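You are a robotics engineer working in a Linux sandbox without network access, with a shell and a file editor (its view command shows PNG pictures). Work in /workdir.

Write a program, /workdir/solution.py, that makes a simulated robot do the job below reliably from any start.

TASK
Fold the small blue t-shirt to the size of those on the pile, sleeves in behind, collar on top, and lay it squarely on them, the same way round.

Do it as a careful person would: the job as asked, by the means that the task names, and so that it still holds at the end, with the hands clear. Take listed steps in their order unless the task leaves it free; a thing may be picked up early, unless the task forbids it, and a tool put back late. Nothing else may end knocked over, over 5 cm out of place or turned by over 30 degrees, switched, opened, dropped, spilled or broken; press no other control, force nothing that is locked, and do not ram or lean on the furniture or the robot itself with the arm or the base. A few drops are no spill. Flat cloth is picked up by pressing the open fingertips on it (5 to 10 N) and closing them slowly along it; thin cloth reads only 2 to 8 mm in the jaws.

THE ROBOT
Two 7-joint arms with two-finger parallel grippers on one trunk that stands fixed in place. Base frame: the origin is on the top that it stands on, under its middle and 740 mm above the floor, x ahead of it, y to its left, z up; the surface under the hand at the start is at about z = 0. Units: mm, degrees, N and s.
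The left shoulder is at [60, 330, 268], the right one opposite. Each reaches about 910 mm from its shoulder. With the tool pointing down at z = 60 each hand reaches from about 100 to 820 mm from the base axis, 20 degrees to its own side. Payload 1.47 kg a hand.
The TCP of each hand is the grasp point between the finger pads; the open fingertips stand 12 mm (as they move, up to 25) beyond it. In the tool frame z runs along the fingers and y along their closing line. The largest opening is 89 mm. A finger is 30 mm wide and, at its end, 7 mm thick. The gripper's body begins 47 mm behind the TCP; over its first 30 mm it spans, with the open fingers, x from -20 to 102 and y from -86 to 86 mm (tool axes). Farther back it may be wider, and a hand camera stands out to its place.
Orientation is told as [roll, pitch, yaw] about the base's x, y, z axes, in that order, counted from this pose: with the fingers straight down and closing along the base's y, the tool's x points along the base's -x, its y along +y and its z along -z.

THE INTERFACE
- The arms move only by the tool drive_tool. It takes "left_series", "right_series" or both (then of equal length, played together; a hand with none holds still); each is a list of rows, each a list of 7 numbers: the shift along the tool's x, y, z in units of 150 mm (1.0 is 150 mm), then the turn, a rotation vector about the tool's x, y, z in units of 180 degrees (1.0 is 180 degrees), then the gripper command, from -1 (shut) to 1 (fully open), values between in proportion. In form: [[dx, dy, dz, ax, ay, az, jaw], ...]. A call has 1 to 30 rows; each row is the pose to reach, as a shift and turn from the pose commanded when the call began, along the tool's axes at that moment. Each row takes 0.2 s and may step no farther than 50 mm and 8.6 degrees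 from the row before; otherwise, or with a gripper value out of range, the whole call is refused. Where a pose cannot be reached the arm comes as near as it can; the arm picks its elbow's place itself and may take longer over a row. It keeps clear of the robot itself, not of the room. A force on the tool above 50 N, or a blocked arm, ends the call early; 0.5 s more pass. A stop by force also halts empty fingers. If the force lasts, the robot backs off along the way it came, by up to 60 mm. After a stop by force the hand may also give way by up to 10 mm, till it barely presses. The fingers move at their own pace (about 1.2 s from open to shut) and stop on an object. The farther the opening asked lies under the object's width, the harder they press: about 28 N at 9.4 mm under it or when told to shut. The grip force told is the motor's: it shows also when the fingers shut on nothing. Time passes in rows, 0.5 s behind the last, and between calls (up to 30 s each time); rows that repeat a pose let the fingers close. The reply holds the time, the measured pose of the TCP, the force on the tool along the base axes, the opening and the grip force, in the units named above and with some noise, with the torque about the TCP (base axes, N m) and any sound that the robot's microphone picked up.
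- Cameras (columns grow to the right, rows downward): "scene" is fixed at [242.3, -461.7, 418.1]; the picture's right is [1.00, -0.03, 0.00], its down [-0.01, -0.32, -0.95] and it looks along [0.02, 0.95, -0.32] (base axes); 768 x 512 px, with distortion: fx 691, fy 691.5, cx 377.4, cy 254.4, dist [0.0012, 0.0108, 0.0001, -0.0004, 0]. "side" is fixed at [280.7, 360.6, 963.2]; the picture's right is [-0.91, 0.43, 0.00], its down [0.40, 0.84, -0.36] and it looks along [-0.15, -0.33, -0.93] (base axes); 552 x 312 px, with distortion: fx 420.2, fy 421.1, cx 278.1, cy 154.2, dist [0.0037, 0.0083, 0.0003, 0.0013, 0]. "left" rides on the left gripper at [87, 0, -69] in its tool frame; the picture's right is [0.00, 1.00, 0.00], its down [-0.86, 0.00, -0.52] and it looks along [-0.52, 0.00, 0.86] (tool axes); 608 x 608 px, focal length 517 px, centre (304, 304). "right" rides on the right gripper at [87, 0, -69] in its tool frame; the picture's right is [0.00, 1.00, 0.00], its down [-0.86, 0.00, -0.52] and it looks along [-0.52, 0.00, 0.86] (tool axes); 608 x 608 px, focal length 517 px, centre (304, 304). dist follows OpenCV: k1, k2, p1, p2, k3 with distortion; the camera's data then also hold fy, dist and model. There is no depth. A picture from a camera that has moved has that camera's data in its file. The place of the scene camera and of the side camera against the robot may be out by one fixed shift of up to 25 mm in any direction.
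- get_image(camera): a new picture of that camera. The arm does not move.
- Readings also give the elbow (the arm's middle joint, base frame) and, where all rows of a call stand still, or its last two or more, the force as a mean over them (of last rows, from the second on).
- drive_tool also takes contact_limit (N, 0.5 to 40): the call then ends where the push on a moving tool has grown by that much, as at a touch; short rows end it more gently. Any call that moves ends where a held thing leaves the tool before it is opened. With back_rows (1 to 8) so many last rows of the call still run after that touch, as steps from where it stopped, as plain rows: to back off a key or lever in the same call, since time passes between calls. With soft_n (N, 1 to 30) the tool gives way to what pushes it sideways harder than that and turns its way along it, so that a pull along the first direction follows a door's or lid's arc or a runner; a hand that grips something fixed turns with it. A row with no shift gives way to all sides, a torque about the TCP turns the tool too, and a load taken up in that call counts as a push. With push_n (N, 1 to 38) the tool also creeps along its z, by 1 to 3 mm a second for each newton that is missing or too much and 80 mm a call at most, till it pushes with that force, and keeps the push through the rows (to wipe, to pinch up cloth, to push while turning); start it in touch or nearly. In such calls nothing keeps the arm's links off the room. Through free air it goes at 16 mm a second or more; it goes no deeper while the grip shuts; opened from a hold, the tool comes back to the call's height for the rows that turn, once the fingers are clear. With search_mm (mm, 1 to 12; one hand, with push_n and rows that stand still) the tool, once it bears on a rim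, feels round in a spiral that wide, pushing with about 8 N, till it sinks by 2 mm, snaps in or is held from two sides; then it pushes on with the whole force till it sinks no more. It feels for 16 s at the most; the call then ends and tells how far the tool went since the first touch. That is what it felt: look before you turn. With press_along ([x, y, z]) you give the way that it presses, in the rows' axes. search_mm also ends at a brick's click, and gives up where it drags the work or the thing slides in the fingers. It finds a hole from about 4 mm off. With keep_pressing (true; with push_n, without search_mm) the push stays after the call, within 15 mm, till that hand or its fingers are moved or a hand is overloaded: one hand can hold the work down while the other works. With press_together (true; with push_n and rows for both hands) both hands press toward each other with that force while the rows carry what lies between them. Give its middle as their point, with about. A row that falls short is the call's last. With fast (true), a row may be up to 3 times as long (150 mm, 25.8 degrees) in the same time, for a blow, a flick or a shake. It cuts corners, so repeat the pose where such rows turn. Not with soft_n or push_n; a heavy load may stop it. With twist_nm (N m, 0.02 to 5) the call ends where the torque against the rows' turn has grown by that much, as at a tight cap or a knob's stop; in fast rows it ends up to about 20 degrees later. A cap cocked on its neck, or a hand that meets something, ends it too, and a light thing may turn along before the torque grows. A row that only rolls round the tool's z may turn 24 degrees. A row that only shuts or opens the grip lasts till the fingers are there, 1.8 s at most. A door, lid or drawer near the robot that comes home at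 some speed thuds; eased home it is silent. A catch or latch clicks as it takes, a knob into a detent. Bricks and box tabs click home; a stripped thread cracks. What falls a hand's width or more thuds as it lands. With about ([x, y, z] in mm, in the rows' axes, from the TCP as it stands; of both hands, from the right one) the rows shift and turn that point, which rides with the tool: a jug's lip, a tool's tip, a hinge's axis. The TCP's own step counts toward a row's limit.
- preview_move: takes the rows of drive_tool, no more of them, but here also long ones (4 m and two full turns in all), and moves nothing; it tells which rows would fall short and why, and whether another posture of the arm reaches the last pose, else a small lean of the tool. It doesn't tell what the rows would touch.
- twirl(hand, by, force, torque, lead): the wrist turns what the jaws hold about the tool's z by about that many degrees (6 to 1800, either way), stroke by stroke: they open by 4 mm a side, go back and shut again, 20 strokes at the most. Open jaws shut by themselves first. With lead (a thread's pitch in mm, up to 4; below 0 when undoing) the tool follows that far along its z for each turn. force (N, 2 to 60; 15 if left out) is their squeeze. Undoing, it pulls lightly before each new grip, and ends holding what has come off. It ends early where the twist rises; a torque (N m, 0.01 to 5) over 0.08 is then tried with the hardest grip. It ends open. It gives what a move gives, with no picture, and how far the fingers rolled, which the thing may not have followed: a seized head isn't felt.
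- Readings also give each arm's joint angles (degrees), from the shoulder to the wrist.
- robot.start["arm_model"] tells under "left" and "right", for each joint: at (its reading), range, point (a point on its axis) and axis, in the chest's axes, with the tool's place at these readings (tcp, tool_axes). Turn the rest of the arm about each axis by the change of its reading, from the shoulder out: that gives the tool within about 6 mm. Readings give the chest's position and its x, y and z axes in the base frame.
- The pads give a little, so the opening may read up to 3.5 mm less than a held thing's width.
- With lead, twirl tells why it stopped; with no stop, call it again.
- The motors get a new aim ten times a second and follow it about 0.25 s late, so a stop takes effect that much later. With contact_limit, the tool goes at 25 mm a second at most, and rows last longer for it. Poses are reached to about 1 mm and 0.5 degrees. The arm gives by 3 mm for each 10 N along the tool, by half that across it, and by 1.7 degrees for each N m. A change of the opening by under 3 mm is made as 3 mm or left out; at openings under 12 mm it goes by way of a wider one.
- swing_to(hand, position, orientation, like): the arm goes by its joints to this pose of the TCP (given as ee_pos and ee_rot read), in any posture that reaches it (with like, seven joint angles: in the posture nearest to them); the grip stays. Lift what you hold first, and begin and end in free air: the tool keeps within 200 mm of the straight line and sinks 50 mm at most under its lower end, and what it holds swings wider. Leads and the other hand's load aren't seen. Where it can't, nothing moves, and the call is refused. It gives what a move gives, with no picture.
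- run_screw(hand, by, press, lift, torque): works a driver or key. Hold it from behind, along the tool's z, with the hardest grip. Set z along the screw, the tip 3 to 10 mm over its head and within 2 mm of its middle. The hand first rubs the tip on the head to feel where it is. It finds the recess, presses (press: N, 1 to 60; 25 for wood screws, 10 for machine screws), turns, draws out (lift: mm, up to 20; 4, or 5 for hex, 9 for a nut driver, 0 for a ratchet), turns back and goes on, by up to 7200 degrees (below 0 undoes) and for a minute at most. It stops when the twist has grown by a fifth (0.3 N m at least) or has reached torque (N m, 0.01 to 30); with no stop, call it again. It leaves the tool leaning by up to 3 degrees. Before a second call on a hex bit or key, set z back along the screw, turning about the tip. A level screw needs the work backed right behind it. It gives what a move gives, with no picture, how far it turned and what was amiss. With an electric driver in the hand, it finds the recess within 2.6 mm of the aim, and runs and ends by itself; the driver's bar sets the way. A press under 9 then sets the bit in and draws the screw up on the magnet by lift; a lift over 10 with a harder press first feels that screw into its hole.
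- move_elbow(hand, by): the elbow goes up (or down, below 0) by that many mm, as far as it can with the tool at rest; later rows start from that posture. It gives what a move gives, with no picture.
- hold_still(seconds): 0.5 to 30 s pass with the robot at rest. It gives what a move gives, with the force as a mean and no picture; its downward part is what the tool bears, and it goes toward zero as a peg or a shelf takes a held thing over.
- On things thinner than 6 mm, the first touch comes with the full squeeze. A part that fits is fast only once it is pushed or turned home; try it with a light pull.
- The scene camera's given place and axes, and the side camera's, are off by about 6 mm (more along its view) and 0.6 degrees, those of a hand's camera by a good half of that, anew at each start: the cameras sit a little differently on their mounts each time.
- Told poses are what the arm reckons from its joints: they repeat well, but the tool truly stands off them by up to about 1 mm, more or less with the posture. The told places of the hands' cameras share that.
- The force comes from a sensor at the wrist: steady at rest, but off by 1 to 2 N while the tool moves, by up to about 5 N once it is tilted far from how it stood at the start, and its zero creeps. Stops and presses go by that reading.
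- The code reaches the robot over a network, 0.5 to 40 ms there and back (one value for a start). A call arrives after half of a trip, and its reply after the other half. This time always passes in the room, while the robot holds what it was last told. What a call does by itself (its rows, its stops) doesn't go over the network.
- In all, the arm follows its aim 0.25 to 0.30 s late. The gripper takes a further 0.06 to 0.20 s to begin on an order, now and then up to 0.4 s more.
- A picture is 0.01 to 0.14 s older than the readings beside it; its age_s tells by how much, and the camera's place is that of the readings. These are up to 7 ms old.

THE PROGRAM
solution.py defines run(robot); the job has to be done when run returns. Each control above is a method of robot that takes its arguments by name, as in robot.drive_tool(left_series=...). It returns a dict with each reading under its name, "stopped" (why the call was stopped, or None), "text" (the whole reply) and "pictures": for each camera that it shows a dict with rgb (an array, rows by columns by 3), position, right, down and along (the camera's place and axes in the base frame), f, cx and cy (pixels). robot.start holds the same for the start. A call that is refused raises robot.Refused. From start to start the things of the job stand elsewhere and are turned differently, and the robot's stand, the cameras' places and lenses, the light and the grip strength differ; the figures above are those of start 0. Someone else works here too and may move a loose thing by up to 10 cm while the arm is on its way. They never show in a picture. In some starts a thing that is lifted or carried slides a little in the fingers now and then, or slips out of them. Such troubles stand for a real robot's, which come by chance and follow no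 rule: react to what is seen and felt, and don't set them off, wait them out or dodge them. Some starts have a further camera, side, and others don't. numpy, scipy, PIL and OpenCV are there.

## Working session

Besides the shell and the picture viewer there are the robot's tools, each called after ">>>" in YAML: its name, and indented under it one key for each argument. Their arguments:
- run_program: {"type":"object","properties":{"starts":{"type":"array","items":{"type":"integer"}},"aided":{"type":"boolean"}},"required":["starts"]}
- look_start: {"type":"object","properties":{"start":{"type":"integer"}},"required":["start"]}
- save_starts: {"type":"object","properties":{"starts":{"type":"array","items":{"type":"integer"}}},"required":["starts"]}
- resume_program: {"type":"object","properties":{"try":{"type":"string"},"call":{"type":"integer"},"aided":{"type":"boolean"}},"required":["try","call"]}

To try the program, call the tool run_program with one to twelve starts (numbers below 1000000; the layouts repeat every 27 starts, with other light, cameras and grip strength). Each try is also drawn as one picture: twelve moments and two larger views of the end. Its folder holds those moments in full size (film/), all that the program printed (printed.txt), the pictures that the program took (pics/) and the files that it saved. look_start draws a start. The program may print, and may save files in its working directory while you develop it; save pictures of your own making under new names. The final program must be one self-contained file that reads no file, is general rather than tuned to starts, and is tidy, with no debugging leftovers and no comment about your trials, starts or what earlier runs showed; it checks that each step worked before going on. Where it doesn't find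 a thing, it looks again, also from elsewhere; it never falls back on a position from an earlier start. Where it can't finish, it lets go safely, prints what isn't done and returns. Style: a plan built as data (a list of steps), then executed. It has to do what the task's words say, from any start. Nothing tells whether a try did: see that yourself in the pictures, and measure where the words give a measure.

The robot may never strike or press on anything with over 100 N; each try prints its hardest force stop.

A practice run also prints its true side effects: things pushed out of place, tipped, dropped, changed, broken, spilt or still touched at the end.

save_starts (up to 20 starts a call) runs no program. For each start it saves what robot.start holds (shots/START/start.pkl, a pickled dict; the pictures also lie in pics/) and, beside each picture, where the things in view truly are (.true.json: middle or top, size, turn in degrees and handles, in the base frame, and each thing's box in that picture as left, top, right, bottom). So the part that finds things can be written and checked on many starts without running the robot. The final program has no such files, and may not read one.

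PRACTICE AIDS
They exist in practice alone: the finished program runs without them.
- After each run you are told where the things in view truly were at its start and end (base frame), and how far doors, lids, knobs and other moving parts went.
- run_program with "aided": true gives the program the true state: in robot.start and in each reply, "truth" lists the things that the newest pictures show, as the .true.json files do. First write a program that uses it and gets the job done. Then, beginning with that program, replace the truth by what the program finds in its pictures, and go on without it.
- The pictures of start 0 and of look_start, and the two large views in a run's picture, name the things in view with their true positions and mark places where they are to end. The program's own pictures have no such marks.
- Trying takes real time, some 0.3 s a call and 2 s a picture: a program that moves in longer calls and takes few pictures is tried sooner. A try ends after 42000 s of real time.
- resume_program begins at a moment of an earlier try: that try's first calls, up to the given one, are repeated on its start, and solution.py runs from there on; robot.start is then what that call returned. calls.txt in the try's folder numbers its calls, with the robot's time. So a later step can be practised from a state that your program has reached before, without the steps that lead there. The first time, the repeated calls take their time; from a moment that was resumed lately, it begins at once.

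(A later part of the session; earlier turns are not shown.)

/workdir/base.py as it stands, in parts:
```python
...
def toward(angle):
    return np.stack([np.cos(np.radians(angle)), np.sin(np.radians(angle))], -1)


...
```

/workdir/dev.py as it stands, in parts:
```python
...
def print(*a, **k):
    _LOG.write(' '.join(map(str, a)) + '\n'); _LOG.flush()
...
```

View /workdir/tmp/s.png

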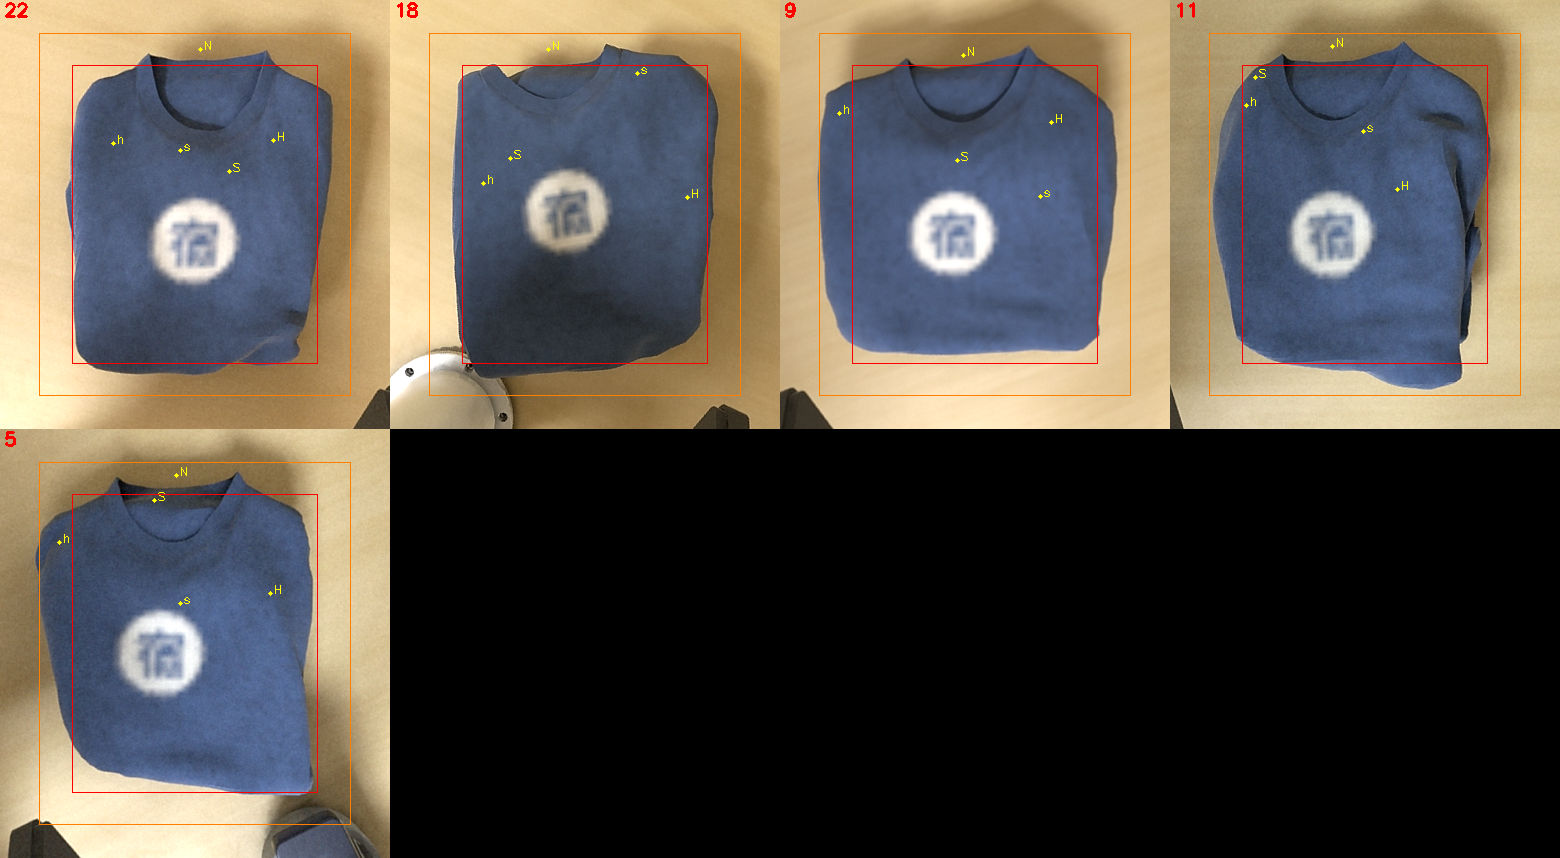

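```bash
cd /workdir && for s in 22 24 9 11 5 21 3 0 18 10; do echo "== $s"; grep -E "^(SITE|FRAME|SIDE|CUFFS|PACKET|STEP fold|STEP lay|STEP turn|PILE)" runs/015_start$s/log.txt | sed 's/ top .*bottom/ bottom/; s/  */ /g; s/\. / /g' | awk '/STEP turn/{exit} {print}' | grep -v STEP | cut -c1-190; done
```

```text
== 22
PILE [ 362.7 -391.4] 15.779936432923973 180.18874025150146 215.29681407167274 53.71366238655469 0.9309672256565397 wall 784.0
SITE [586.7 41.7] 5.89997644664785 [19.5 20.6 25 23.8]
FRAME [587.3 38.8] 6.4 L [137 227 203 153 155 153 153 155.] R [101 167 201 157 155 155 151 157.] bottom [445 443 443 443 443 443 443 441 441.]
CUFFS {1: array([219., 126.]), -1: array([201., 142.])}
FRAME [586.5 38.6] 8.2 L [151 227 211 159 157 155 155 149.] R [119 215 217 165 161 157 149 157.] bottom [433 433 431 431 431 431 431 429 429.]
CUFFS {1: array([227., 120.]), -1: array([219., 136.])}
FRAME [586.8 37.9] 8.1 L [151 227 213 159 157 155 155 149.] R [119 215 215 165 159 157 149 157.] bottom [433 433 431 431 433 431 431 429 429.]
SIDE 1 crease 92.09437012575073 cuff [227 122.] corner (np.float64(155.0), np.float64(425.0))
FRAME [587.1 45.7] 7.1 L [85 93 89 89 83 81 77 71.] R [123 217 215 163 157 157 151 159.] bottom [435 435 437 437 437 437 437 439 351.]
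SIDE 1 crease 92.09437012575073 cuff [ 89 130.] corner (np.float64(73.0), np.float64(437.0))
FRAME [587 49.5] 7.4 L [81 89 85 85 81 79 75 69.] R [121 217 219 165 161 159 153 159.] bottom [435 435 437 437 437 437 437 439 319.]
SIDE -1 crease 92.09437012575073 cuff [221 138.] corner (np.float64(158.0), np.float64(435.0))
FRAME [584.7 42 ] 7.9 L [79 87 85 83 79 77 73 69.] R [95 99 93 93 89 87 83 83.] bottom [431 439 437 439 437 437 439 441 281.]
SIDE -1 crease 92.09437012575073 cuff [ 97 130.] corner (np.float64(83.0), np.float64(439.0))
FRAME [579.8 37.5] 7.7 L [ 87 93 89 83 -299 -299 -299 -299.] R [ 89 91 89 93 -299 -299 -299 -299.] bottom [219 221 223 221 223 223 223 223 223.]
PACKET 180.0 223.0 0.93 3.0
== 24
PILE [ 361.6 -300.1] 14.028299987970012 179.24208880952315 215.25733419396977 59.194513221049704 0.9307684173991168 wall 786.0
SITE [649.2 66.6] 0.13499043950293171 [15.8 25 25 25 ]
FRAME [664.1 93.1] 3.2 L [117 213 197 153 153 153 153 149.] R [109 161 183 161 157 153 149 151.] bottom [445 443 445 443 441 443 441 441 439.]
CUFFS {1: array([205., 126.]), -1: array([183., 158.])}
FRAME [661.7 92.4] 7.0 L [139 229 207 155 153 153 155 -83.] R [129 193 209 167 159 151 145 109.] bottom [419 417 417 417 415 415 415 413 413.]
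CUFFS {1: array([225., 114.]), -1: array([211., 136.])}
FRAME [661.3 92.4] 6.3 L [ 137 227 207 151 151 149 149 -299.] R [ 135 197 213 169 161 155 151 -299.] bottom [417 417 415 415 415 415 415 413 413.]
SIDE 1 crease 91.62104440476158 cuff [223 116.] corner (np.float64(149.0), np.float64(409.0))
FRAME [665.2 106.2] 5.8 L [91 91 91 89 87 87 81 73.] R [131 203 213 165 161 155 151 143.] bottom [429 429 429 429 429 429 429 427 385.]
SIDE 1 crease 91.62104440476158 cuff [ 89 130.] corner (np.float64(76.0), np.float64(427.0))
FRAME [665.5 108 ] 5.0 L [87 89 87 85 83 81 75 65.] R [133 207 215 171 167 161 159 149.] bottom [429 429 429 429 429 429 429 429 337.]
SIDE -1 crease 91.62104440476158 cuff [219 146.] corner (np.float64(160.0), np.float64(425.0))
FRAME [664.4 125.4] 8.9 L [85 93 97 95 93 93 83 73.] R [89 91 87 89 85 85 79 75.] bottom [369 435 433 433 433 433 433 433 397.]
SIDE -1 crease 91.62104440476158 cuff [ 87 130.] corner (np.float64(77.0), np.float64(435.0))
FRAME [666.1 120.1] 5.7 L [ 89 93 93 91 -299 -299 -299 -299.] R [ 95 89 95 91 -299 -299 -299 -299.] bottom [235 235 235 235 237 237 237 237 235.]
PACKET 186.0 235.0 0.93 2.0
== 9
PILE [ 434.6 -125 ] -20.65740310410693 180.7350773276031 216.76460493618822 48.58373574607856 0.9284026354168027 wall 786.0
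SITE [567.2 88.1] -43.5756111367086 [19.2 10 10 10 ]
FRAME [581.1 105.9] -38.8 L [145 237 211 155 155 155 153 157.] R [111 169 213 179 157 155 153 157.] bottom [447 447 445 445 443 443 443 441 441.]
CUFFS {1: array([227., 124.]), -1: array([213., 152.])}
FRAME [581.2 106.2] -38.9 L [145 237 211 153 155 153 153 155.] R [111 169 213 179 157 155 155 159.] bottom [447 445 445 445 445 443 443 441 441.]
SIDE 1 crease 92.36753866380155 cuff [227 124.] corner (np.float64(155.0), np.float64(439.0))
FRAME [577.3 110.1] -39.5 L [127 183 217 165 97 91 81 75.] R [117 179 217 183 159 155 153 157.] bottom [445 443 443 443 443 441 443 441 405.]
SIDE 1 crease 92.36753866380155 cuff [209 156.] corner (np.float64(77.0), np.float64(443.0))
FRAME [576.4 114.3] -39.0 L [ 89 91 99 105 105 97 87 79.] R [127 189 219 181 159 155 153 157.] bottom [441 441 441 441 439 437 437 437 413.]
SIDE 1 crease 92.36753866380155 cuff [ 97 130.] corner (np.float64(82.0), np.float64(437.0))
FRAME [578.9 117.2] -37.2 L [ 87 91 101 107 107 105 95 87.] R [119 179 221 185 155 149 145 147.] bottom [443 445 443 441 439 439 437 437 435.]
SIDE -1 crease 92.36753866380155 cuff [219 154.] corner (np.float64(147.0), np.float64(445.0))
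FRAME [577.3 121.7] -35.6 L [ 89 95 103 111 111 107 99 89.] R [ 95 101 101 97 95 89 81 71.] bottom [381 447 443 443 443 441 439 437 435.]
SIDE -1 crease 92.36753866380155 cuff [103 130.] corner (np.float64(71.0), np.float64(445.0))
FRAME [564.1 123.5] -38.7 L [ 91 99 105 103 -299 -299 -299 -299.] R [ 101 103 103 107 -299 -299 -299 -299.] bottom [217 217 219 219 221 219 219 217 215.]
PACKET 204.0 219.0 0.92 3.3
== 11
PILE [402.8 -49.2] -2.0150522781173588 179.8706879453829 217.5001584944439 56.2193276417388 0.9276644817931641 wall 790.0
SITE [634.3 143 ] -48.35567964392062 [15.8 6.5 7.5 6.2]
FRAME [653.7 183.4] -42.9 L [133 207 193 147 153 157 161 153.] R [123 187 199 167 155 159 157 157.] bottom [443 441 441 439 437 435 433 431 429.]
CUFFS {1: array([207., 102.]), -1: array([203., 142.])}
FRAME [652.9 187.5] -42.9 L [137 229 209 153 155 159 163 117.] R [143 233 219 169 165 161 155 157.] bottom [435 433 433 431 429 429 427 425 423.]
CUFFS {1: array([219., 124.]), -1: array([221., 122.])}
FRAME [652.9 187.7] -42.3 L [141 231 211 155 159 163 167 111.] R [141 231 219 167 161 157 151 153.] bottom [435 433 433 431 429 429 427 425 425.]
SIDE 1 crease 91.93534397269146 cuff [219 122.] corner (np.float64(165.0), np.float64(413.0))
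FRAME [650.6 191.3] -44.6 L [129 187 205 159 91 83 75 69.] R [143 233 219 163 161 157 153 153.] bottom [441 441 439 437 437 435 435 435 337.]
SIDE 1 crease 91.93534397269146 cuff [215 144.] corner (np.float64(70.0), np.float64(433.0))
FRAME [651.4 194.1] -44.3 L [ 97 105 93 95 95 85 75 71.] R [143 233 219 165 159 157 153 151.] bottom [439 439 437 437 435 435 433 431 351.]
SIDE 1 crease 91.93534397269146 cuff [ 97 130.] corner (np.float64(71.0), np.float64(431.0))
FRAME [660.6 203.7] -41.3 L [85 95 89 91 93 89 81 79.] R [139 223 227 169 161 155 149 143.] bottom [445 443 441 439 437 433 431 429 383.]
SIDE -1 crease 91.93534397269146 cuff [231 136.] corner (np.float64(145.0), np.float64(445.0))
FRAME [660 211.8] -36.6 L [ 83 95 91 97 103 99 93 95.] R [87 95 89 83 75 71 65 63.] bottom [229 451 449 447 439 435 431 427 423.]
SIDE -1 crease 91.93534397269146 cuff [ 91 130.] corner (np.float64(63.0), np.float64(449.0))
FRAME [642.9 206.2] -43.1 L [ 87 95 89 85 -299 -299 -299 -299.] R [ 87 93 93 93 -299 -299 -299 -299.] bottom [219 223 225 227 231 233 235 237 223.]
PACKET 186.0 231.0 0.91 6.3
== 5
PILE [231.6 11.2] -25.9859519705687 180.23412841148615 215.7615481711674 50.56087182825985 0.9299623798076214 wall 786.0
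SITE [658.9 239.2] -19.54544852189392 [12 12.5 10 15 ]
FRAME [678.9 263 ] -17.7 L [105 203 187 147 151 151 151 151.] R [ 87 111 175 147 153 153 151 157.] bottom [447 447 447 445 445 445 443 443 441.]
CUFFS {1: array([197., 124.]), -1: array([169., 178.])}
FRAME [687.7 277.3] -7.3 L [123 223 199 155 155 155 157 3.] R [101 203 221 169 163 157 149 147.] bottom [423 423 423 421 421 419 417 415 415.]
CUFFS {1: array([223., 102.]), -1: array([225., 134.])}
FRAME [687.7 277.3] -7.4 L [123 223 199 153 155 153 155 3.] R [101 203 221 169 163 157 149 149.] bottom [423 423 423 421 421 419 417 415 415.]
SIDE 1 crease 92.11706420574308 cuff [223 102.] corner (np.float64(155.0), np.float64(409.0))
FRAME [687.7 274.6] -9.2 L [115 221 203 139 113 101 89 79.] R [101 211 219 167 163 155 149 151.] bottom [435 435 433 433 433 431 429 427 419.]
SIDE 1 crease 92.11706420574308 cuff [217 120.] corner (np.float64(83.0), np.float64(429.0))
FRAME [689.3 277 ] -9.1 L [101 103 105 107 107 107 93 81.] R [ 99 207 221 167 163 157 151 153.] bottom [435 435 433 433 431 431 431 429 423.]
SIDE 1 crease 92.11706420574308 cuff [105 130.] corner (np.float64(87.0), np.float64(429.0))
FRAME [690 282.7] -10.5 L [95 95 95 95 95 93 79 65.] R [111 235 227 177 175 171 165 169.] bottom [433 433 433 433 431 429 429 431 369.]
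SIDE -1 crease 92.11706420574308 cuff [231 128.] corner (np.float64(169.0), np.float64(433.0))
FRAME [691.2 286.5] -6.2 L [ 91 99 103 103 103 103 91 79.] R [91 95 95 91 89 87 81 75.] bottom [395 443 439 439 437 435 435 433 419.]
SIDE -1 crease 92.11706420574308 cuff [ 95 130.] corner (np.float64(77.0), np.float64(441.0))
FRAME [680.5 279.2] -9.9 L [ 97 97 99 105 -299 -299 -299 -299.] R [ 97 97 99 103 -299 -299 -299 -299.] bottom [213 217 219 221 225 227 227 229 229.]
PACKET 198.0 225.0 0.92 4.9
== 21
PILE [ 347.7 -350.3] 23.506061503437405 179.06373787607853 213.94069005659333 50.48905689912306 0.9292850699286415 wall 784.0
SITE [610.5 -9.9] 5.218720917958864 [19.5 21.2 25 25 ]
FRAME [615 -15.5] 5.0 L [125 219 203 153 153 153 153 155.] R [ 97 131 171 157 153 155 153 153.] bottom [441 441 439 439 439 437 439 437 435.]
CUFFS {1: array([213., 122.]), -1: array([171., 148.])}
FRAME [610.8 -16.4] 6.1 L [145 231 213 157 157 155 153 151.] R [113 223 217 165 157 155 153 153.] bottom [431 431 431 429 429 429 427 425 425.]
CUFFS {1: array([223., 116.]), -1: array([225., 130.])}
FRAME [610.9 -17.5] 5.9 L [147 233 215 157 159 155 153 151.] R [113 225 217 163 157 153 153 153.] bottom [431 431 431 429 429 429 429 425 425.]
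SIDE 1 crease 91.53186893803927 cuff [223 116.] corner (np.float64(155.0), np.float64(425.0))
FRAME [610.3 -16.9] 4.3 L [123 183 205 167 99 89 83 77.] R [115 229 217 161 157 155 155 153.] bottom [437 437 437 439 437 435 435 435 393.]
SIDE 1 crease 91.53186893803927 cuff [209 146.] corner (np.float64(79.0), np.float64(435.0))
FRAME [606.9 -12.8] 5.0 L [ 93 99 101 107 107 97 87 81.] R [119 233 219 161 159 155 153 151.] bottom [435 435 435 433 433 431 433 431 423.]
SIDE 1 crease 91.53186893803927 cuff [ 97 130.] corner (np.float64(83.0), np.float64(429.0))
FRAME [605.3 -3.5] 10.6 L [ 89 101 109 117 121 117 113 109.] R [109 185 221 189 141 135 125 123.] bottom [443 441 439 437 435 435 431 427 425.]
SIDE -1 crease 91.53186893803927 cuff [221 150.] corner (np.float64(124.0), np.float64(441.0))
FRAME [602.7 4.5] 14.7 L [ 85 99 111 121 127 123 119 115.] R [103 163 229 199 133 119 103 93.] bottom [445 445 443 439 437 433 431 429 425.]
SIDE -1 crease 91.53186893803927 cuff [217 172.] corner (np.float64(95.0), np.float64(445.0))
FRAME [600.5 4.4] 15.1 L [ 85 101 111 123 129 125 121 115.] R [ 91 103 99 97 97 103 111 103.] bottom [443 443 441 437 435 433 429 427 423.]
SIDE -1 crease 91.53186893803927 cuff [101 130.] corner (np.float64(105.0), np.float64(445.0))
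== 3
PILE [ 375.1 -309 ] -12.986257985708717 180.06549296273786 215.29622872600368 50.97091123164313 0.9257257397370043 wall 782.0
SITE [594.7 101.2] 12.209068434711016 [19.2 23.8 25 25 ]
FRAME [580 122.7] 15.6 L [135 215 199 153 153 155 157 147.] R [111 193 211 159 157 155 153 157.] bottom [443 441 441 439 439 437 437 437 435.]
CUFFS {1: array([211., 110.]), -1: array([217., 138.])}
FRAME [577.2 120.7] 15.3 L [149 235 213 157 157 155 155 133.] R [119 215 209 163 161 155 153 157.] bottom [435 433 431 431 431 431 429 429 429.]
CUFFS {1: array([221., 124.]), -1: array([207., 120.])}
FRAME [577.3 120.1] 15.2 L [149 235 213 157 157 157 157 133.] R [119 215 209 163 161 155 153 157.] bottom [435 433 431 431 431 431 429 429 429.]
SIDE 1 crease 92.03274648136893 cuff [223 122.] corner (np.float64(155.0), np.float64(423.0))
FRAME [578.1 119.8] 12.8 L [133 205 209 133 109 97 85 77.] R [119 219 211 161 159 155 153 157.] bottom [441 441 441 441 439 439 439 439 405.]
SIDE 1 crease 92.03274648136893 cuff [215 142.] corner (np.float64(79.0), np.float64(439.0))
FRAME [572.5 123.4] 13.7 L [101 109 109 113 113 101 89 77.] R [123 221 213 163 159 157 153 155.] bottom [439 439 437 437 437 435 435 435 417.]
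SIDE 1 crease 92.03274648136893 cuff [107 130.] corner (np.float64(83.0), np.float64(435.0))
SITE [159.2 69.3] 169.23346753833118 [25 21.9 20 20.2]
FRAME [600.4 121 ] 13.9 L [159 211 197 157 159 159 157 159.] R [147 191 193 159 159 159 157 159.] bottom [435 435 435 435 435 435 435 435 437.]
CUFFS {1: array([205., 122.]), -1: array([193., 104.])}
FRAME [586.3 101.1] 12.1 L [159 221 213 157 159 159 159 -93.] R [161 197 201 163 161 159 159 157.] bottom [417 417 417 415 417 417 417 417 417.]
CUFFS {1: array([221., 112.]), -1: array([197., 102.])}
FRAME [587.1 98.5] 12.3 L [163 225 215 161 163 163 163 -85.] R [159 193 199 161 157 155 153 153.] bottom [419 417 417 415 415 415 417 417 417.]
SIDE 1 crease 92.03274648136893 cuff [223 112.] corner (np.float64(163.0), np.float64(417.0))
FRAME [590 85.3] 8.1 L [141 207 215 135 107 97 87 85.] R [163 189 195 155 155 155 155 157.] bottom [431 429 431 431 431 431 429 431 429.]
SIDE 1 crease 92.03274648136893 cuff [217 140.] corner (np.float64(85.0), np.float64(431.0))
FRAME [591.5 84.7] 8.1 L [ 99 101 105 113 115 105 91 85.] R [157 185 195 153 155 155 155 155.] bottom [433 431 433 431 433 431 433 433 429.]
SIDE 1 crease 92.03274648136893 cuff [103 130.] corner (np.float64(87.0), np.float64(431.0))
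== 0
PILE [ 311 -100.4] 20.751549581966305 181.8705180343757 217.1420703154936 45.08080464707746 0.9293082361603175 wall 686.0
SITE [623.8 180 ] -0.7582502111105653 [ 7.6 -1.7 23.8 12 ]
FRAME [623.9 187 ] -0.3 L [139 213 195 155 155 155 157 155.] R [109 165 205 157 157 157 151 157.] bottom [433 431 435 433 433 431 429 429 427.]
CUFFS {1: array([215., 104.]), -1: array([207., 140.])}
FRAME [622.7 194.4] 2.7 L [143 213 211 157 155 153 157 3.] R [135 225 223 169 153 163 153 153.] bottom [423 421 425 421 421 419 419 415 415.]
CUFFS {1: array([217., 110.]), -1: array([225., 130.])}
FRAME [623 194.6] 3.0 L [143 213 213 157 157 155 159 11.] R [131 223 221 167 153 161 151 151.] bottom [425 421 423 421 421 419 419 415 415.]
SIDE 1 crease 92.93525901718785 cuff [217 108.] corner (np.float64(159.0), np.float64(413.0))
FRAME [620.2 202.9] 2.6 L [81 83 83 81 75 71 53 43.] R [127 215 219 161 159 155 153 155.] bottom [441 441 437 433 433 435 423 347 225.]
SIDE 1 crease 92.93525901718785 cuff [ 83 130.] corner (np.float64(50.0), np.float64(429.0))
== 18
PILE [ 284.7 -362.4] 25.736293578610752 181.34044504359727 216.04415434786486 45.326527600596364 0.9279806012486581 wall 786.0
SITE [613 -30.] 0.0 [19.5 25 25 25 ]
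FRAME [613.9 -24.6] 0.3 L [151 193 167 157 157 157 157 153.] R [141 187 197 155 161 159 157 155.] bottom [427 425 423 423 421 421 421 423 423.]
CUFFS {1: array([193., 102.]), -1: array([187., 106.])}
FRAME [582.6 -50 ] -3.8 L [ 139 225 157 159 159 159 159 -299.] R [ 165 203 199 161 161 159 155 -299.] bottom [393 395 393 393 393 391 391 391 391.]
CUFFS {1: array([219., 110.]), -1: array([197., 90.])}
FRAME [582.3 -52.2] -3.6 L [ 141 227 159 161 161 161 161 -299.] R [ 163 199 197 157 157 155 151 -299.] bottom [393 395 393 393 393 391 391 391 391.]
SIDE 1 crease 92.67022252179864 cuff [219 112.] corner (np.float64(162.0), np.float64(395.0))
FRAME [587.4 -46.4] -3.6 L [ 93 91 89 95 97 95 93 -299.] R [ 159 197 201 153 157 155 151 -299.] bottom [407 405 407 405 407 409 407 411 413.]
SIDE 1 crease 92.67022252179864 cuff [ 89 130.] corner (np.float64(93.0), np.float64(413.0))
FRAME [587.1 -38.6] -2.0 L [ 85 87 85 95 97 97 97 -299.] R [ 157 199 205 155 157 153 149 -299.] bottom [407 407 407 405 407 407 405 409 411.]
SIDE -1 crease 92.67022252179864 cuff [195 94.] corner (np.float64(149.0), np.float64(409.0))
FRAME [588.4 -28.4] 0.9 L [ 95 93 87 93 91 91 91 -299.] R [ 79 85 89 89 87 81 77 -299.] bottom [341 417 415 411 411 411 411 415 413.]
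SIDE -1 crease 92.67022252179864 cuff [ 87 130.] corner (np.float64(77.0), np.float64(415.0))
FRAME [582.5 -18.9] 5.4 L [ 89 91 89 97 -299 -299 -299 -299.] R [ 87 89 91 89 -299 -299 -299 -299.] bottom [225 227 225 223 223 221 219 215 213.]
PACKET 180.0 223.0 0.94 6.1
== 10
PILE [ 232.3 -475.8] 1.049409444688182 177.434240317092 212.8425841772908 60.0 0.9264525121150731 wall 788.0
SITE [ 586.6 -103.4] -9.512590994768475 [19.2 25 25 25 ]
SITE [167 -30.] 180.0 [25 25 25 20.]
FRAME [600.3 -94.8] -8.4 L [145 207 187 149 147 149 143 143.] R [115 183 185 157 151 151 147 143.] bottom [439 439 439 437 435 437 435 437 435.]
CUFFS {1: array([201., 112.]), -1: array([189., 112.])}
FRAME [578.8 -98 ] -8.5 L [145 227 187 151 151 149 147 -91.] R [141 205 201 159 151 149 143 135.] bottom [419 417 417 415 415 413 413 413 413.]
CUFFS {1: array([219., 112.]), -1: array([207., 114.])}
FRAME [577.3 -99.6] -10.4 L [ 139 227 191 147 145 141 137 -299.] R [ 155 207 201 161 159 155 153 -299.] bottom [415 415 413 413 413 413 413 413 413.]
SIDE 1 crease 90.717120158546 cuff [217 116.] corner (np.float64(136.0), np.float64(413.0))
FRAME [582 -98.7] -12.0 L [103 103 101 101 97 95 91 71.] R [159 199 197 157 155 155 153 145.] bottom [421 421 421 423 423 425 425 427 415.]
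SIDE 1 crease 90.717120158546 cuff [101 130.] corner (np.float64(89.0), np.float64(425.0))
FRAME [581.4 -98.7] -10.0 L [107 105 105 107 107 107 103 85.] R [139 193 193 149 145 143 141 133.] bottom [423 423 421 421 423 423 421 423 423.]
SIDE -1 crease 90.717120158546 cuff [195 104.] corner (np.float64(139.0), np.float64(425.0))
FRAME [ 584.9 -101.8] -10.3 L [91 93 93 95 93 93 91 77.] R [89 91 91 93 93 95 89 87.] bottom [431 429 427 427 427 427 427 427 417.]
SIDE -1 crease 90.717120158546 cuff [ 91 130.] corner (np.float64(87.0), np.float64(427.0))
FRAME [584.7 -93.1] -7.7 L [ 93 93 93 93 -299 -299 -299 -299.] R [ 97 91 95 93 -299 -299 -299 -299.] bottom [217 217 221 221 223 225 223 219 221.]
PACKET 184.0 221.0 0.95 4.8
```

```bash
cd /workdir && rm -f tmp/s.png && python stg.py 015 2 10 0.48 21 3 0 18 10 15
```

```text
(no output)
```

View /workdir/tmp/s.png

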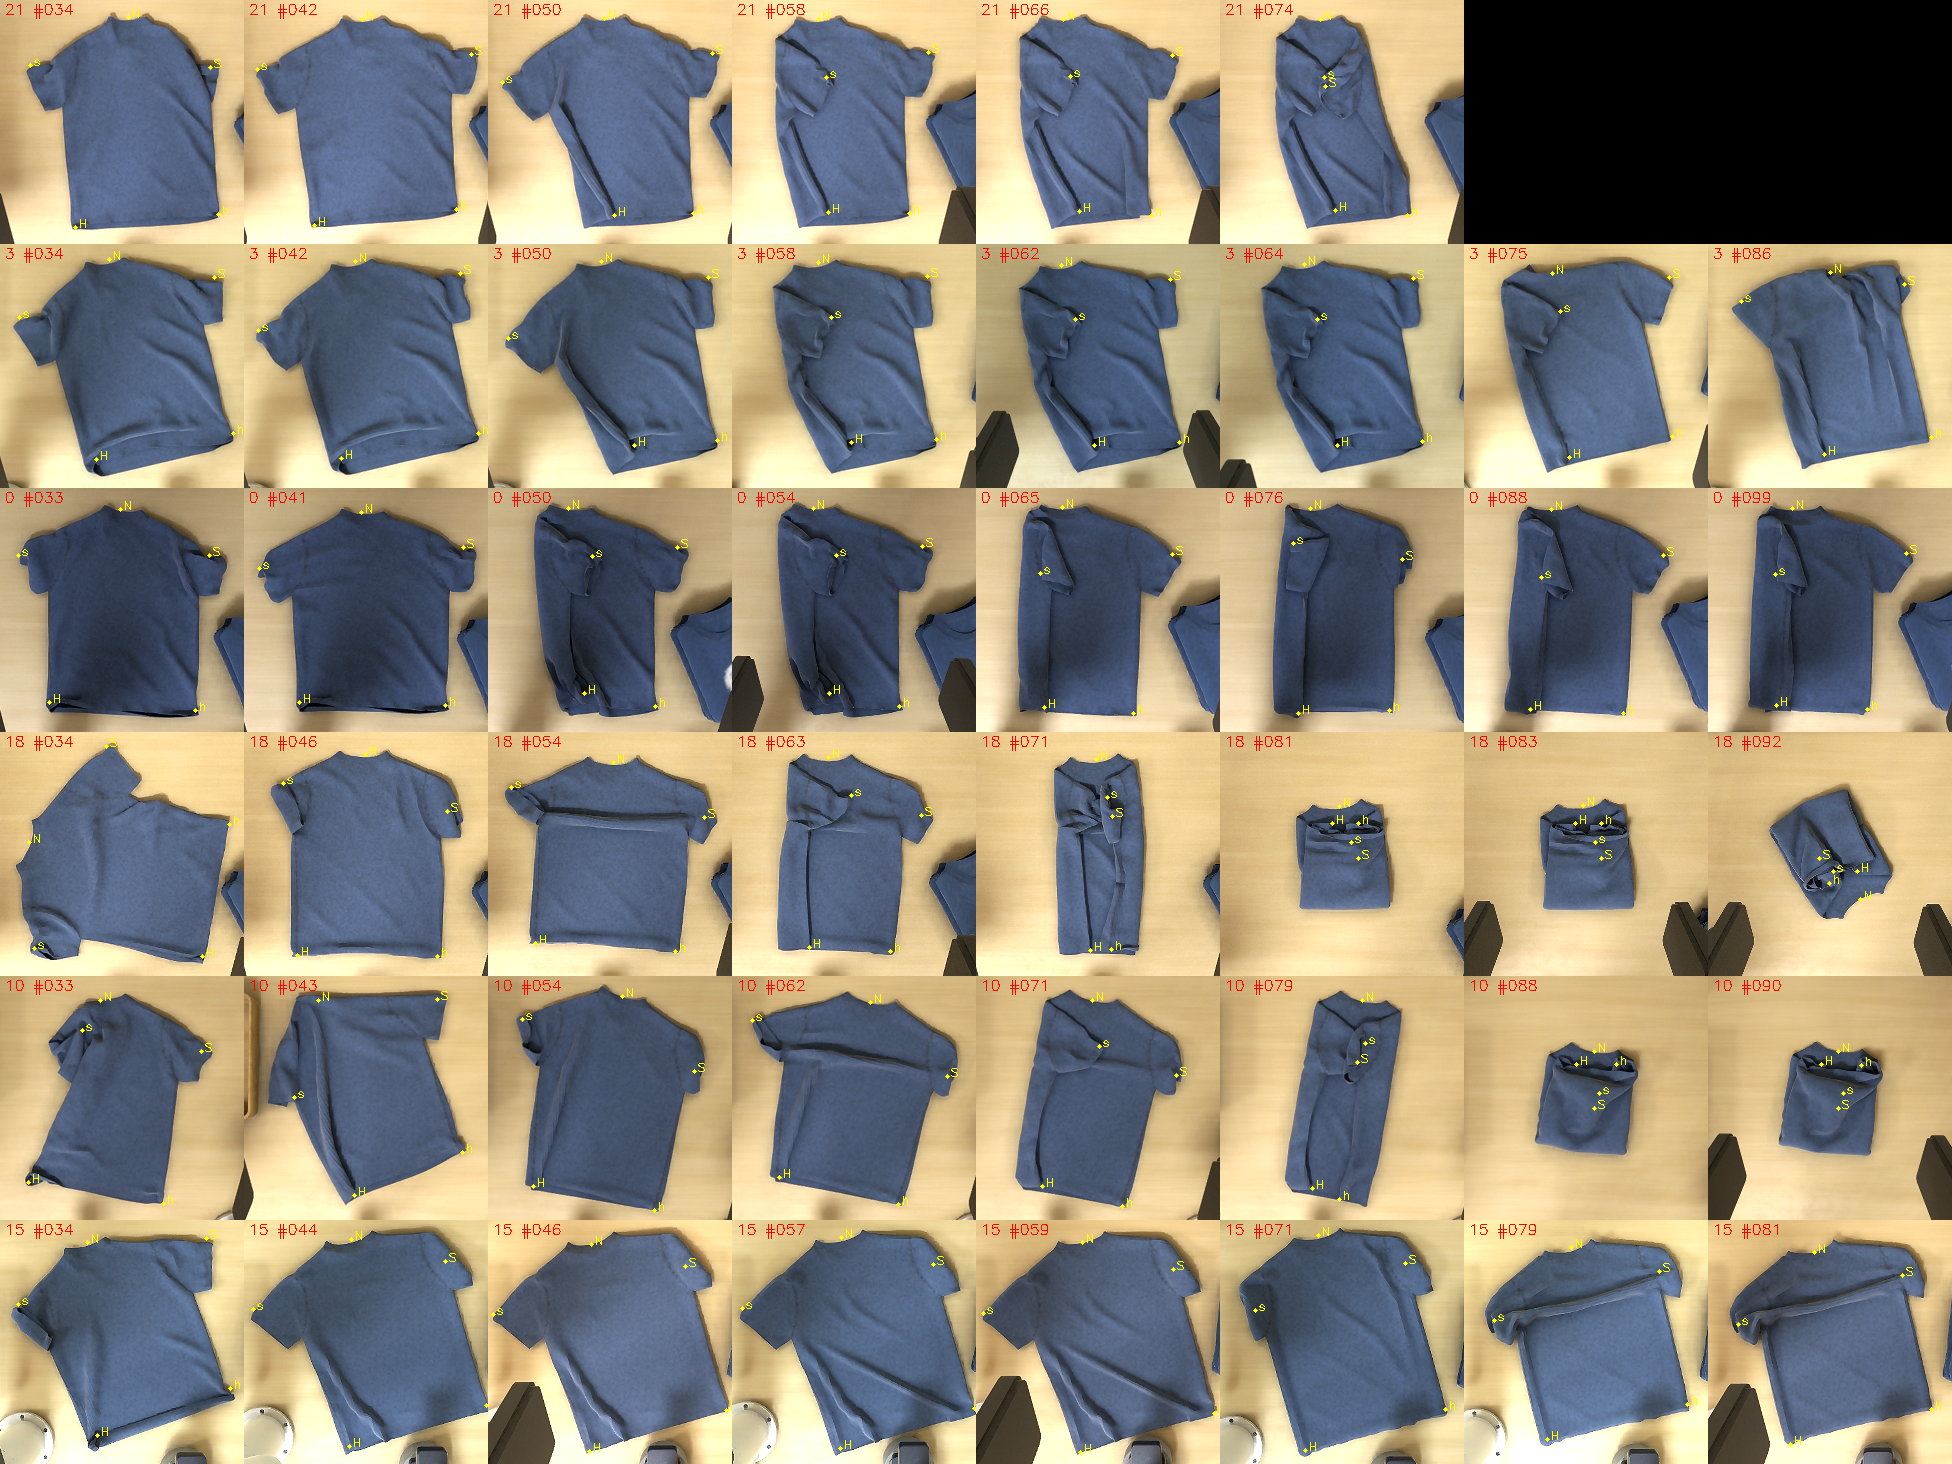

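```bash
cd /workdir && cat > tmp/tr.py <<'E'
"""tr.py RUN starts: transfer in the pile's frame"""
import sys,re
exec(open('/workdir/base.py').read())
np.set_printoptions(precision=0,suppress=True,linewidth=200)
for st in sys.argv[2:]:
    L=open(f'/workdir/runs/{sys.argv[1]}_start{st}/log.txt').read().split('\n')
    m=[float(x) for x in re.findall(r'-?[\d.]+',[x for x in L if x.startswith('PILE')][0])]; c=np.array(m[:2]); a=m[2]
    f=lambda p: np.r_[(np.array(p[:2])-c)@toward(a+90),-(np.array(p[:2])-c)@toward(a),p[2]].round().astype(int)
    i=max(i for i,l in enumerate(L) if l.startswith('STEP lay')); print('==',st,'angle',round(a))
    for l in L[i:]:
        if l.startswith(('PACKET','FINAL','    NOTE')): print(l[:150])
        if re.match(r'#.* (pinch n=5|stack|put_down)',l) and 'pic' not in l:
            hs=re.findall(r'([lr]):\[(\S+) (\S+) (\S+)\] \[([^\]]*)\] F(\[[^\]]*\]) o(\S+)',l); print(l.split(']')[1].split(' l:')[0],*[f"{h[0]}{f(list(map(float,h[1:4])))} r[{h[4]}] o{h[6]}" for h in hs]); show=1
        elif l.startswith('      T'):
            if globals().get('show'): print('        ',*[n+str(f(list(map(float,p.split())))) for n,p in zip('hHsSN',re.findall(r'\[([^\]]*)\]',l)[:5])])
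            show=0
E
python tmp/tr.py 015 22 18 9 11 5 10
```

```text
== 22 angle 16
PACKET 182.0 235.0 0.92 5.6
 pinch n=5 l[ 438 -362   35] r[0 0 108] o6.1 r[ 299 -370   32] r[-0 -20 108] o5.4
         h[ 387 -206   11] H[ 360 -210   22] s[ 386 -249   11] S[ 354 -267   26] N[ 365 -155    2]
 stack n=10 l[ 438 -274  337] r[-0 -0 108] o5.1 r[ 298 -278  340] r[-6 -19 109] o5.4
         h[ 429 -253  139] H[ 337 -249  153] s[ 388 -280  179] S[ 348 -260  187] N[ 359 -280   83]
 stack n=11 l[  79 -144  334] r[-9 29 104] o5.1 r[ -65 -146  333] r[0 0 106] o5.4
         h[  45 -134  147] H[ -55 -116  138] s[  11 -153  168] S[ -33 -129  175] N[  -5 -187   87]
 put_down n=13 l[ 72  80 106] r[7 7 106] o5.1 r[-70  94 113] r[-14 -14 107] o5.4
         h[ 60 -58  67] H[-62 -56  74] s[  8 -53  73] S[-28 -34  63] N[ -14 -132   62]
 put_down n=5 l[ 71 118 213] r[7 6 106] o29.9 r[-70 130 223] r[-14 -14 107] o29.6
         h[ 63 -54  65] H[-60 -57  71] s[ 11 -49  73] S[-27 -33  63] N[  -4 -127   62]
FINAL [-0.1 -5.2] 16.0 pile logo [  0.2 143.1]
== 18 angle 26
PACKET 180.0 239.0 0.93 4.3
 pinch n=5 l[ 308 -461   35] r[-0 0 120] o5.9 r[ 169 -476   34] r[-0 -21 120] o3.5
         h[ 275 -318   16] H[ 200 -321   22] s[ 252 -336    9] S[ 266 -374   11] N[ 228 -259    2]
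 stack n=10 l[ 305 -375  332] r[0 -0 120] o5.1 r[ 165 -385  335] r[0 -20 120] o3.1
         h[ 301 -357  157] H[ 161 -331  163] s[ 211 -383  113] S[ 278 -375  187] N[ 252 -398   68]
 stack n=10 l[  70 -148  328] r[-0 10 116] o5.1 r[ -70 -142  330] r[-16 -11 117] o3.1
         h[  61 -125  155] H[-75 -99 148] s[ -43 -144  105] S[  40 -145  153] N[   5 -163   65]
 put_down n=13 l[ 68  75 104] r[31 2 116] o4.7 r[-68  95 103] r[-16 -11 117] o3.1
         h[ 72 -35  70] H[-80 -12  74] s[ -46 -111   73] S[ 51 -56  72] N[  14 -128   39]
 put_down n=7 l[ 67  92 104] r[47 3 118] o30.0 r[-66 128 100] r[-8 -6 116] o30.4
    NOTE left hand out of reach, approached as far as the arm can: row 4 (row 4: the arm would meet the robot's body; short by 10.0 mm and 8.0 degrees
         h[ 78 -23  69] H[-78 -13  73] s[ -41 -108   74] S[ 58 -43  69] N[  29 -127   50]
FINAL [ 14.8 -27.1] 22.2 pile logo [  1.1 143.5]
== 9 angle -21
PACKET 202.0 227.0 0.92 3.7
 pinch n=5 l[ 371 -137   34] r[0 0 -108] o3.2 r[ 220 -144   33] r[0 -0 72] o4.8
         h[344  27  15] H[278   4  13] s[263 -78   9] S[290 -54  22] N[289  59   2]
 stack n=10 l[367 -53 322] r[-0 0 -108] o2.8 r[213 -56 324] r[-9 -3 72] o4.8
         h[368 -32 118] H[247 -41 139] s[250 -53 206] S[298 -53 166] N[291 -67  80]
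 stack n=9 l[  84 -141  321] r[15 -13 -112] o2.8 r[ -74 -149  319] r[-0 0 70] o4.8
         h[  96 -135  108] H[ -44 -132  134] s[ -42 -143  196] S[  16 -144  159] N[   9 -173   77]
 put_down n=13 l[76 84 99] r[0 -0 -110] o2.8 r[-79  80 100] r[-0 0 70] o4.8
         h[105 -76  35] H[-58 -71  79] s[-51 -15  71] S[ 13 -41  75] N[  11 -123   57]
 put_down n=5 l[ 76 120 209] r[-0 0 -110] o30.0 r[-79 117 209] r[0 0 70] o30.0
         h[104 -78  33] H[-59 -71  79] s[-50 -14  71] S[ 13 -41  75] N[   9 -122   58]
FINAL [ 18.1 -14.4] 30.6 pile logo [  1.8 145.5]
== 11 angle -2
PACKET 188.0 241.0 0.89 1.0
 pinch n=5 l[ 379 -280   32] r[0 0 -124] o0.0 r[ 254 -202   29] r[-0 -20 62] o4.8
         h[431 -92   8] H[ 378 -121   22] s[ 380 -178   10] S[ 346 -124   25] N[443 -72   2]
PACKET 188.0 238.0 0.9 2.6
 pinch n=5 l[ 369 -288   34] r[0 8 -126] o3.6 r[ 252 -208   29] r[0 29 -126] o4.5
         h[ 432 -118   12] H[ 376 -138   22] s[ 376 -194   10] S[ 344 -139   25] N[442 -90   2]
 stack n=10 l[ 425 -217  340] r[-0 -0 -126] o3.1 r[ 300 -126  345] r[21 38 -119] o3.9
         h[ 455 -189  125] H[ 349 -134  197] s[ 373 -190  177] S[ 427 -190  120] N[ 353 -193   93]
 stack n=11 l[  71 -148  336] r[-0 -0 -93] o3.1 r[ -78 -149  341] r[-1 20 -92] o3.9
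         h[ 100 -114  118] H[ -30 -115  181] s[  17 -148  158] S[  80 -130  112] N[  16 -161   82]
 put_down n=13 l[ 74  90 106] r[-0 -0 -92] o3.1 r[-78  87 111] r[-1 20 -92] o3.9
         h[ 91 -84  65] H[-26 -17  76] s[  1 -62  70] S[  84 -105   67] N[  25 -129   59]
 put_down n=5 l[ 74 126 216] r[-0 -0 -92] o30.5 r[-77 123 221] r[-1 20 -92] o30.0
         h[ 91 -84  65] H[-25 -19  75] s[  1 -64  69] S[  84 -105   67] N[  25 -129   58]
FINAL [25.7 -9. ] 25.4 pile logo [  2.2 144.9]
== 5 angle -26
PACKET 196.0 237.0 0.92 1.5
 pinch n=5 l[ 437 -229   33] r[0 -11 -122] o3.6 r[ 285 -210   34] r[-0 4 -122] o7.2
         h[396 -53  11] H[355 -85   9] s[ 377 -126    7] S[ 348 -112   21] N[394 -11   3]
 stack n=10 l[ 440 -142  334] r[-0 -0 -122] o3.2 r[ 288 -121  338] r[9 17 -121] o7.2
         h[ 459 -112  118] H[ 343 -120  175] s[ 376 -142  194] S[ 374 -119  133] N[ 375 -158   81]
 stack n=11 l[  74 -149  330] r[-0 -0 -116] o3.2 r[ -80 -142  335] r[11 16 -115] o7.2
         h[ 103 -119  113] H[ -24 -138  172] s[   5 -154  188] S[  25 -141  116] N[   9 -166   76]
 put_down n=13 l[ 79  87 104] r[-1 -10 -116] o3.2 r[-74  85 105] r[-8 5 -117] o7.2
         h[105 -77  29] H[-59 -38  79] s[ 11 -31  71] S[  31 -110   64] N[  14 -130   45]
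 put_down n=7 l[ 79 119 215] r[-6 -8 -116] o30.4 r[-73 111 219] r[-31 2 -117] o30.0
         h[104 -78  28] H[-58 -39  78] s[ 11 -31  71] S[  31 -110   64] N[  14 -129   45]
FINAL [ 25.1 -17.3] 31.6 pile logo [ -0.  144.1]
== 10 angle 1
PACKET 182.0 233.0 0.94 6.0
 pinch n=5 l[ 466 -405   32] r[0 2 93] o4.3 r[ 327 -413   34] r[-0 -19 93] o5.6
         h[ 459 -236   30] H[ 352 -256   12] s[ 423 -288    9] S[ 416 -329   28] N[ 400 -203    2]
 stack n=10 l[ 464 -322  340] r[0 -0 93] o4.0 r[ 325 -326  344] r[-1 -20 93] o5.3
         h[ 472 -295  140] H[ 343 -289  168] s[ 425 -341  170] S[ 395 -297  208] N[ 414 -339   86]
 stack n=12 l[  81 -139  337] r[-24 36 83] o4.0 r[ -65 -147  339] r[0 0 91] o5.3
         h[  54 -135  149] H[ -60 -110  155] s[ -22 -137  139] S[  15 -107  196] N[  31 -158   95]
 put_down n=13 l[ 77  69 117] r[51 23 102] o3.7 r[-67  87 114] r[0 0 91] o5.3
         h[105 -21  52] H[-92  -9  68] s[-11 -74  68] S[ 20 -13  63] N[  26 -126   51]
 put_down n=6 l[ 77 102 227] r[64 26 108] o29.4 r[-66 122 224] r[0 0 91] o30.4
         h[104 -22  51] H[-93 -10  66] s[-11 -74  67] S[ 20 -13  63] N[  27 -125   51]
    NOTE left hand out of reach, approached as far as the arm can: row 2 (row 2: the arm is stretched; short by 58.0 mm and 0.0 degrees)
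    NOTE left hand out of reach, approached as far as the arm can: row 1 (row 1: the arm is stretched; short by 21.0 mm and 0.0 degrees)
```

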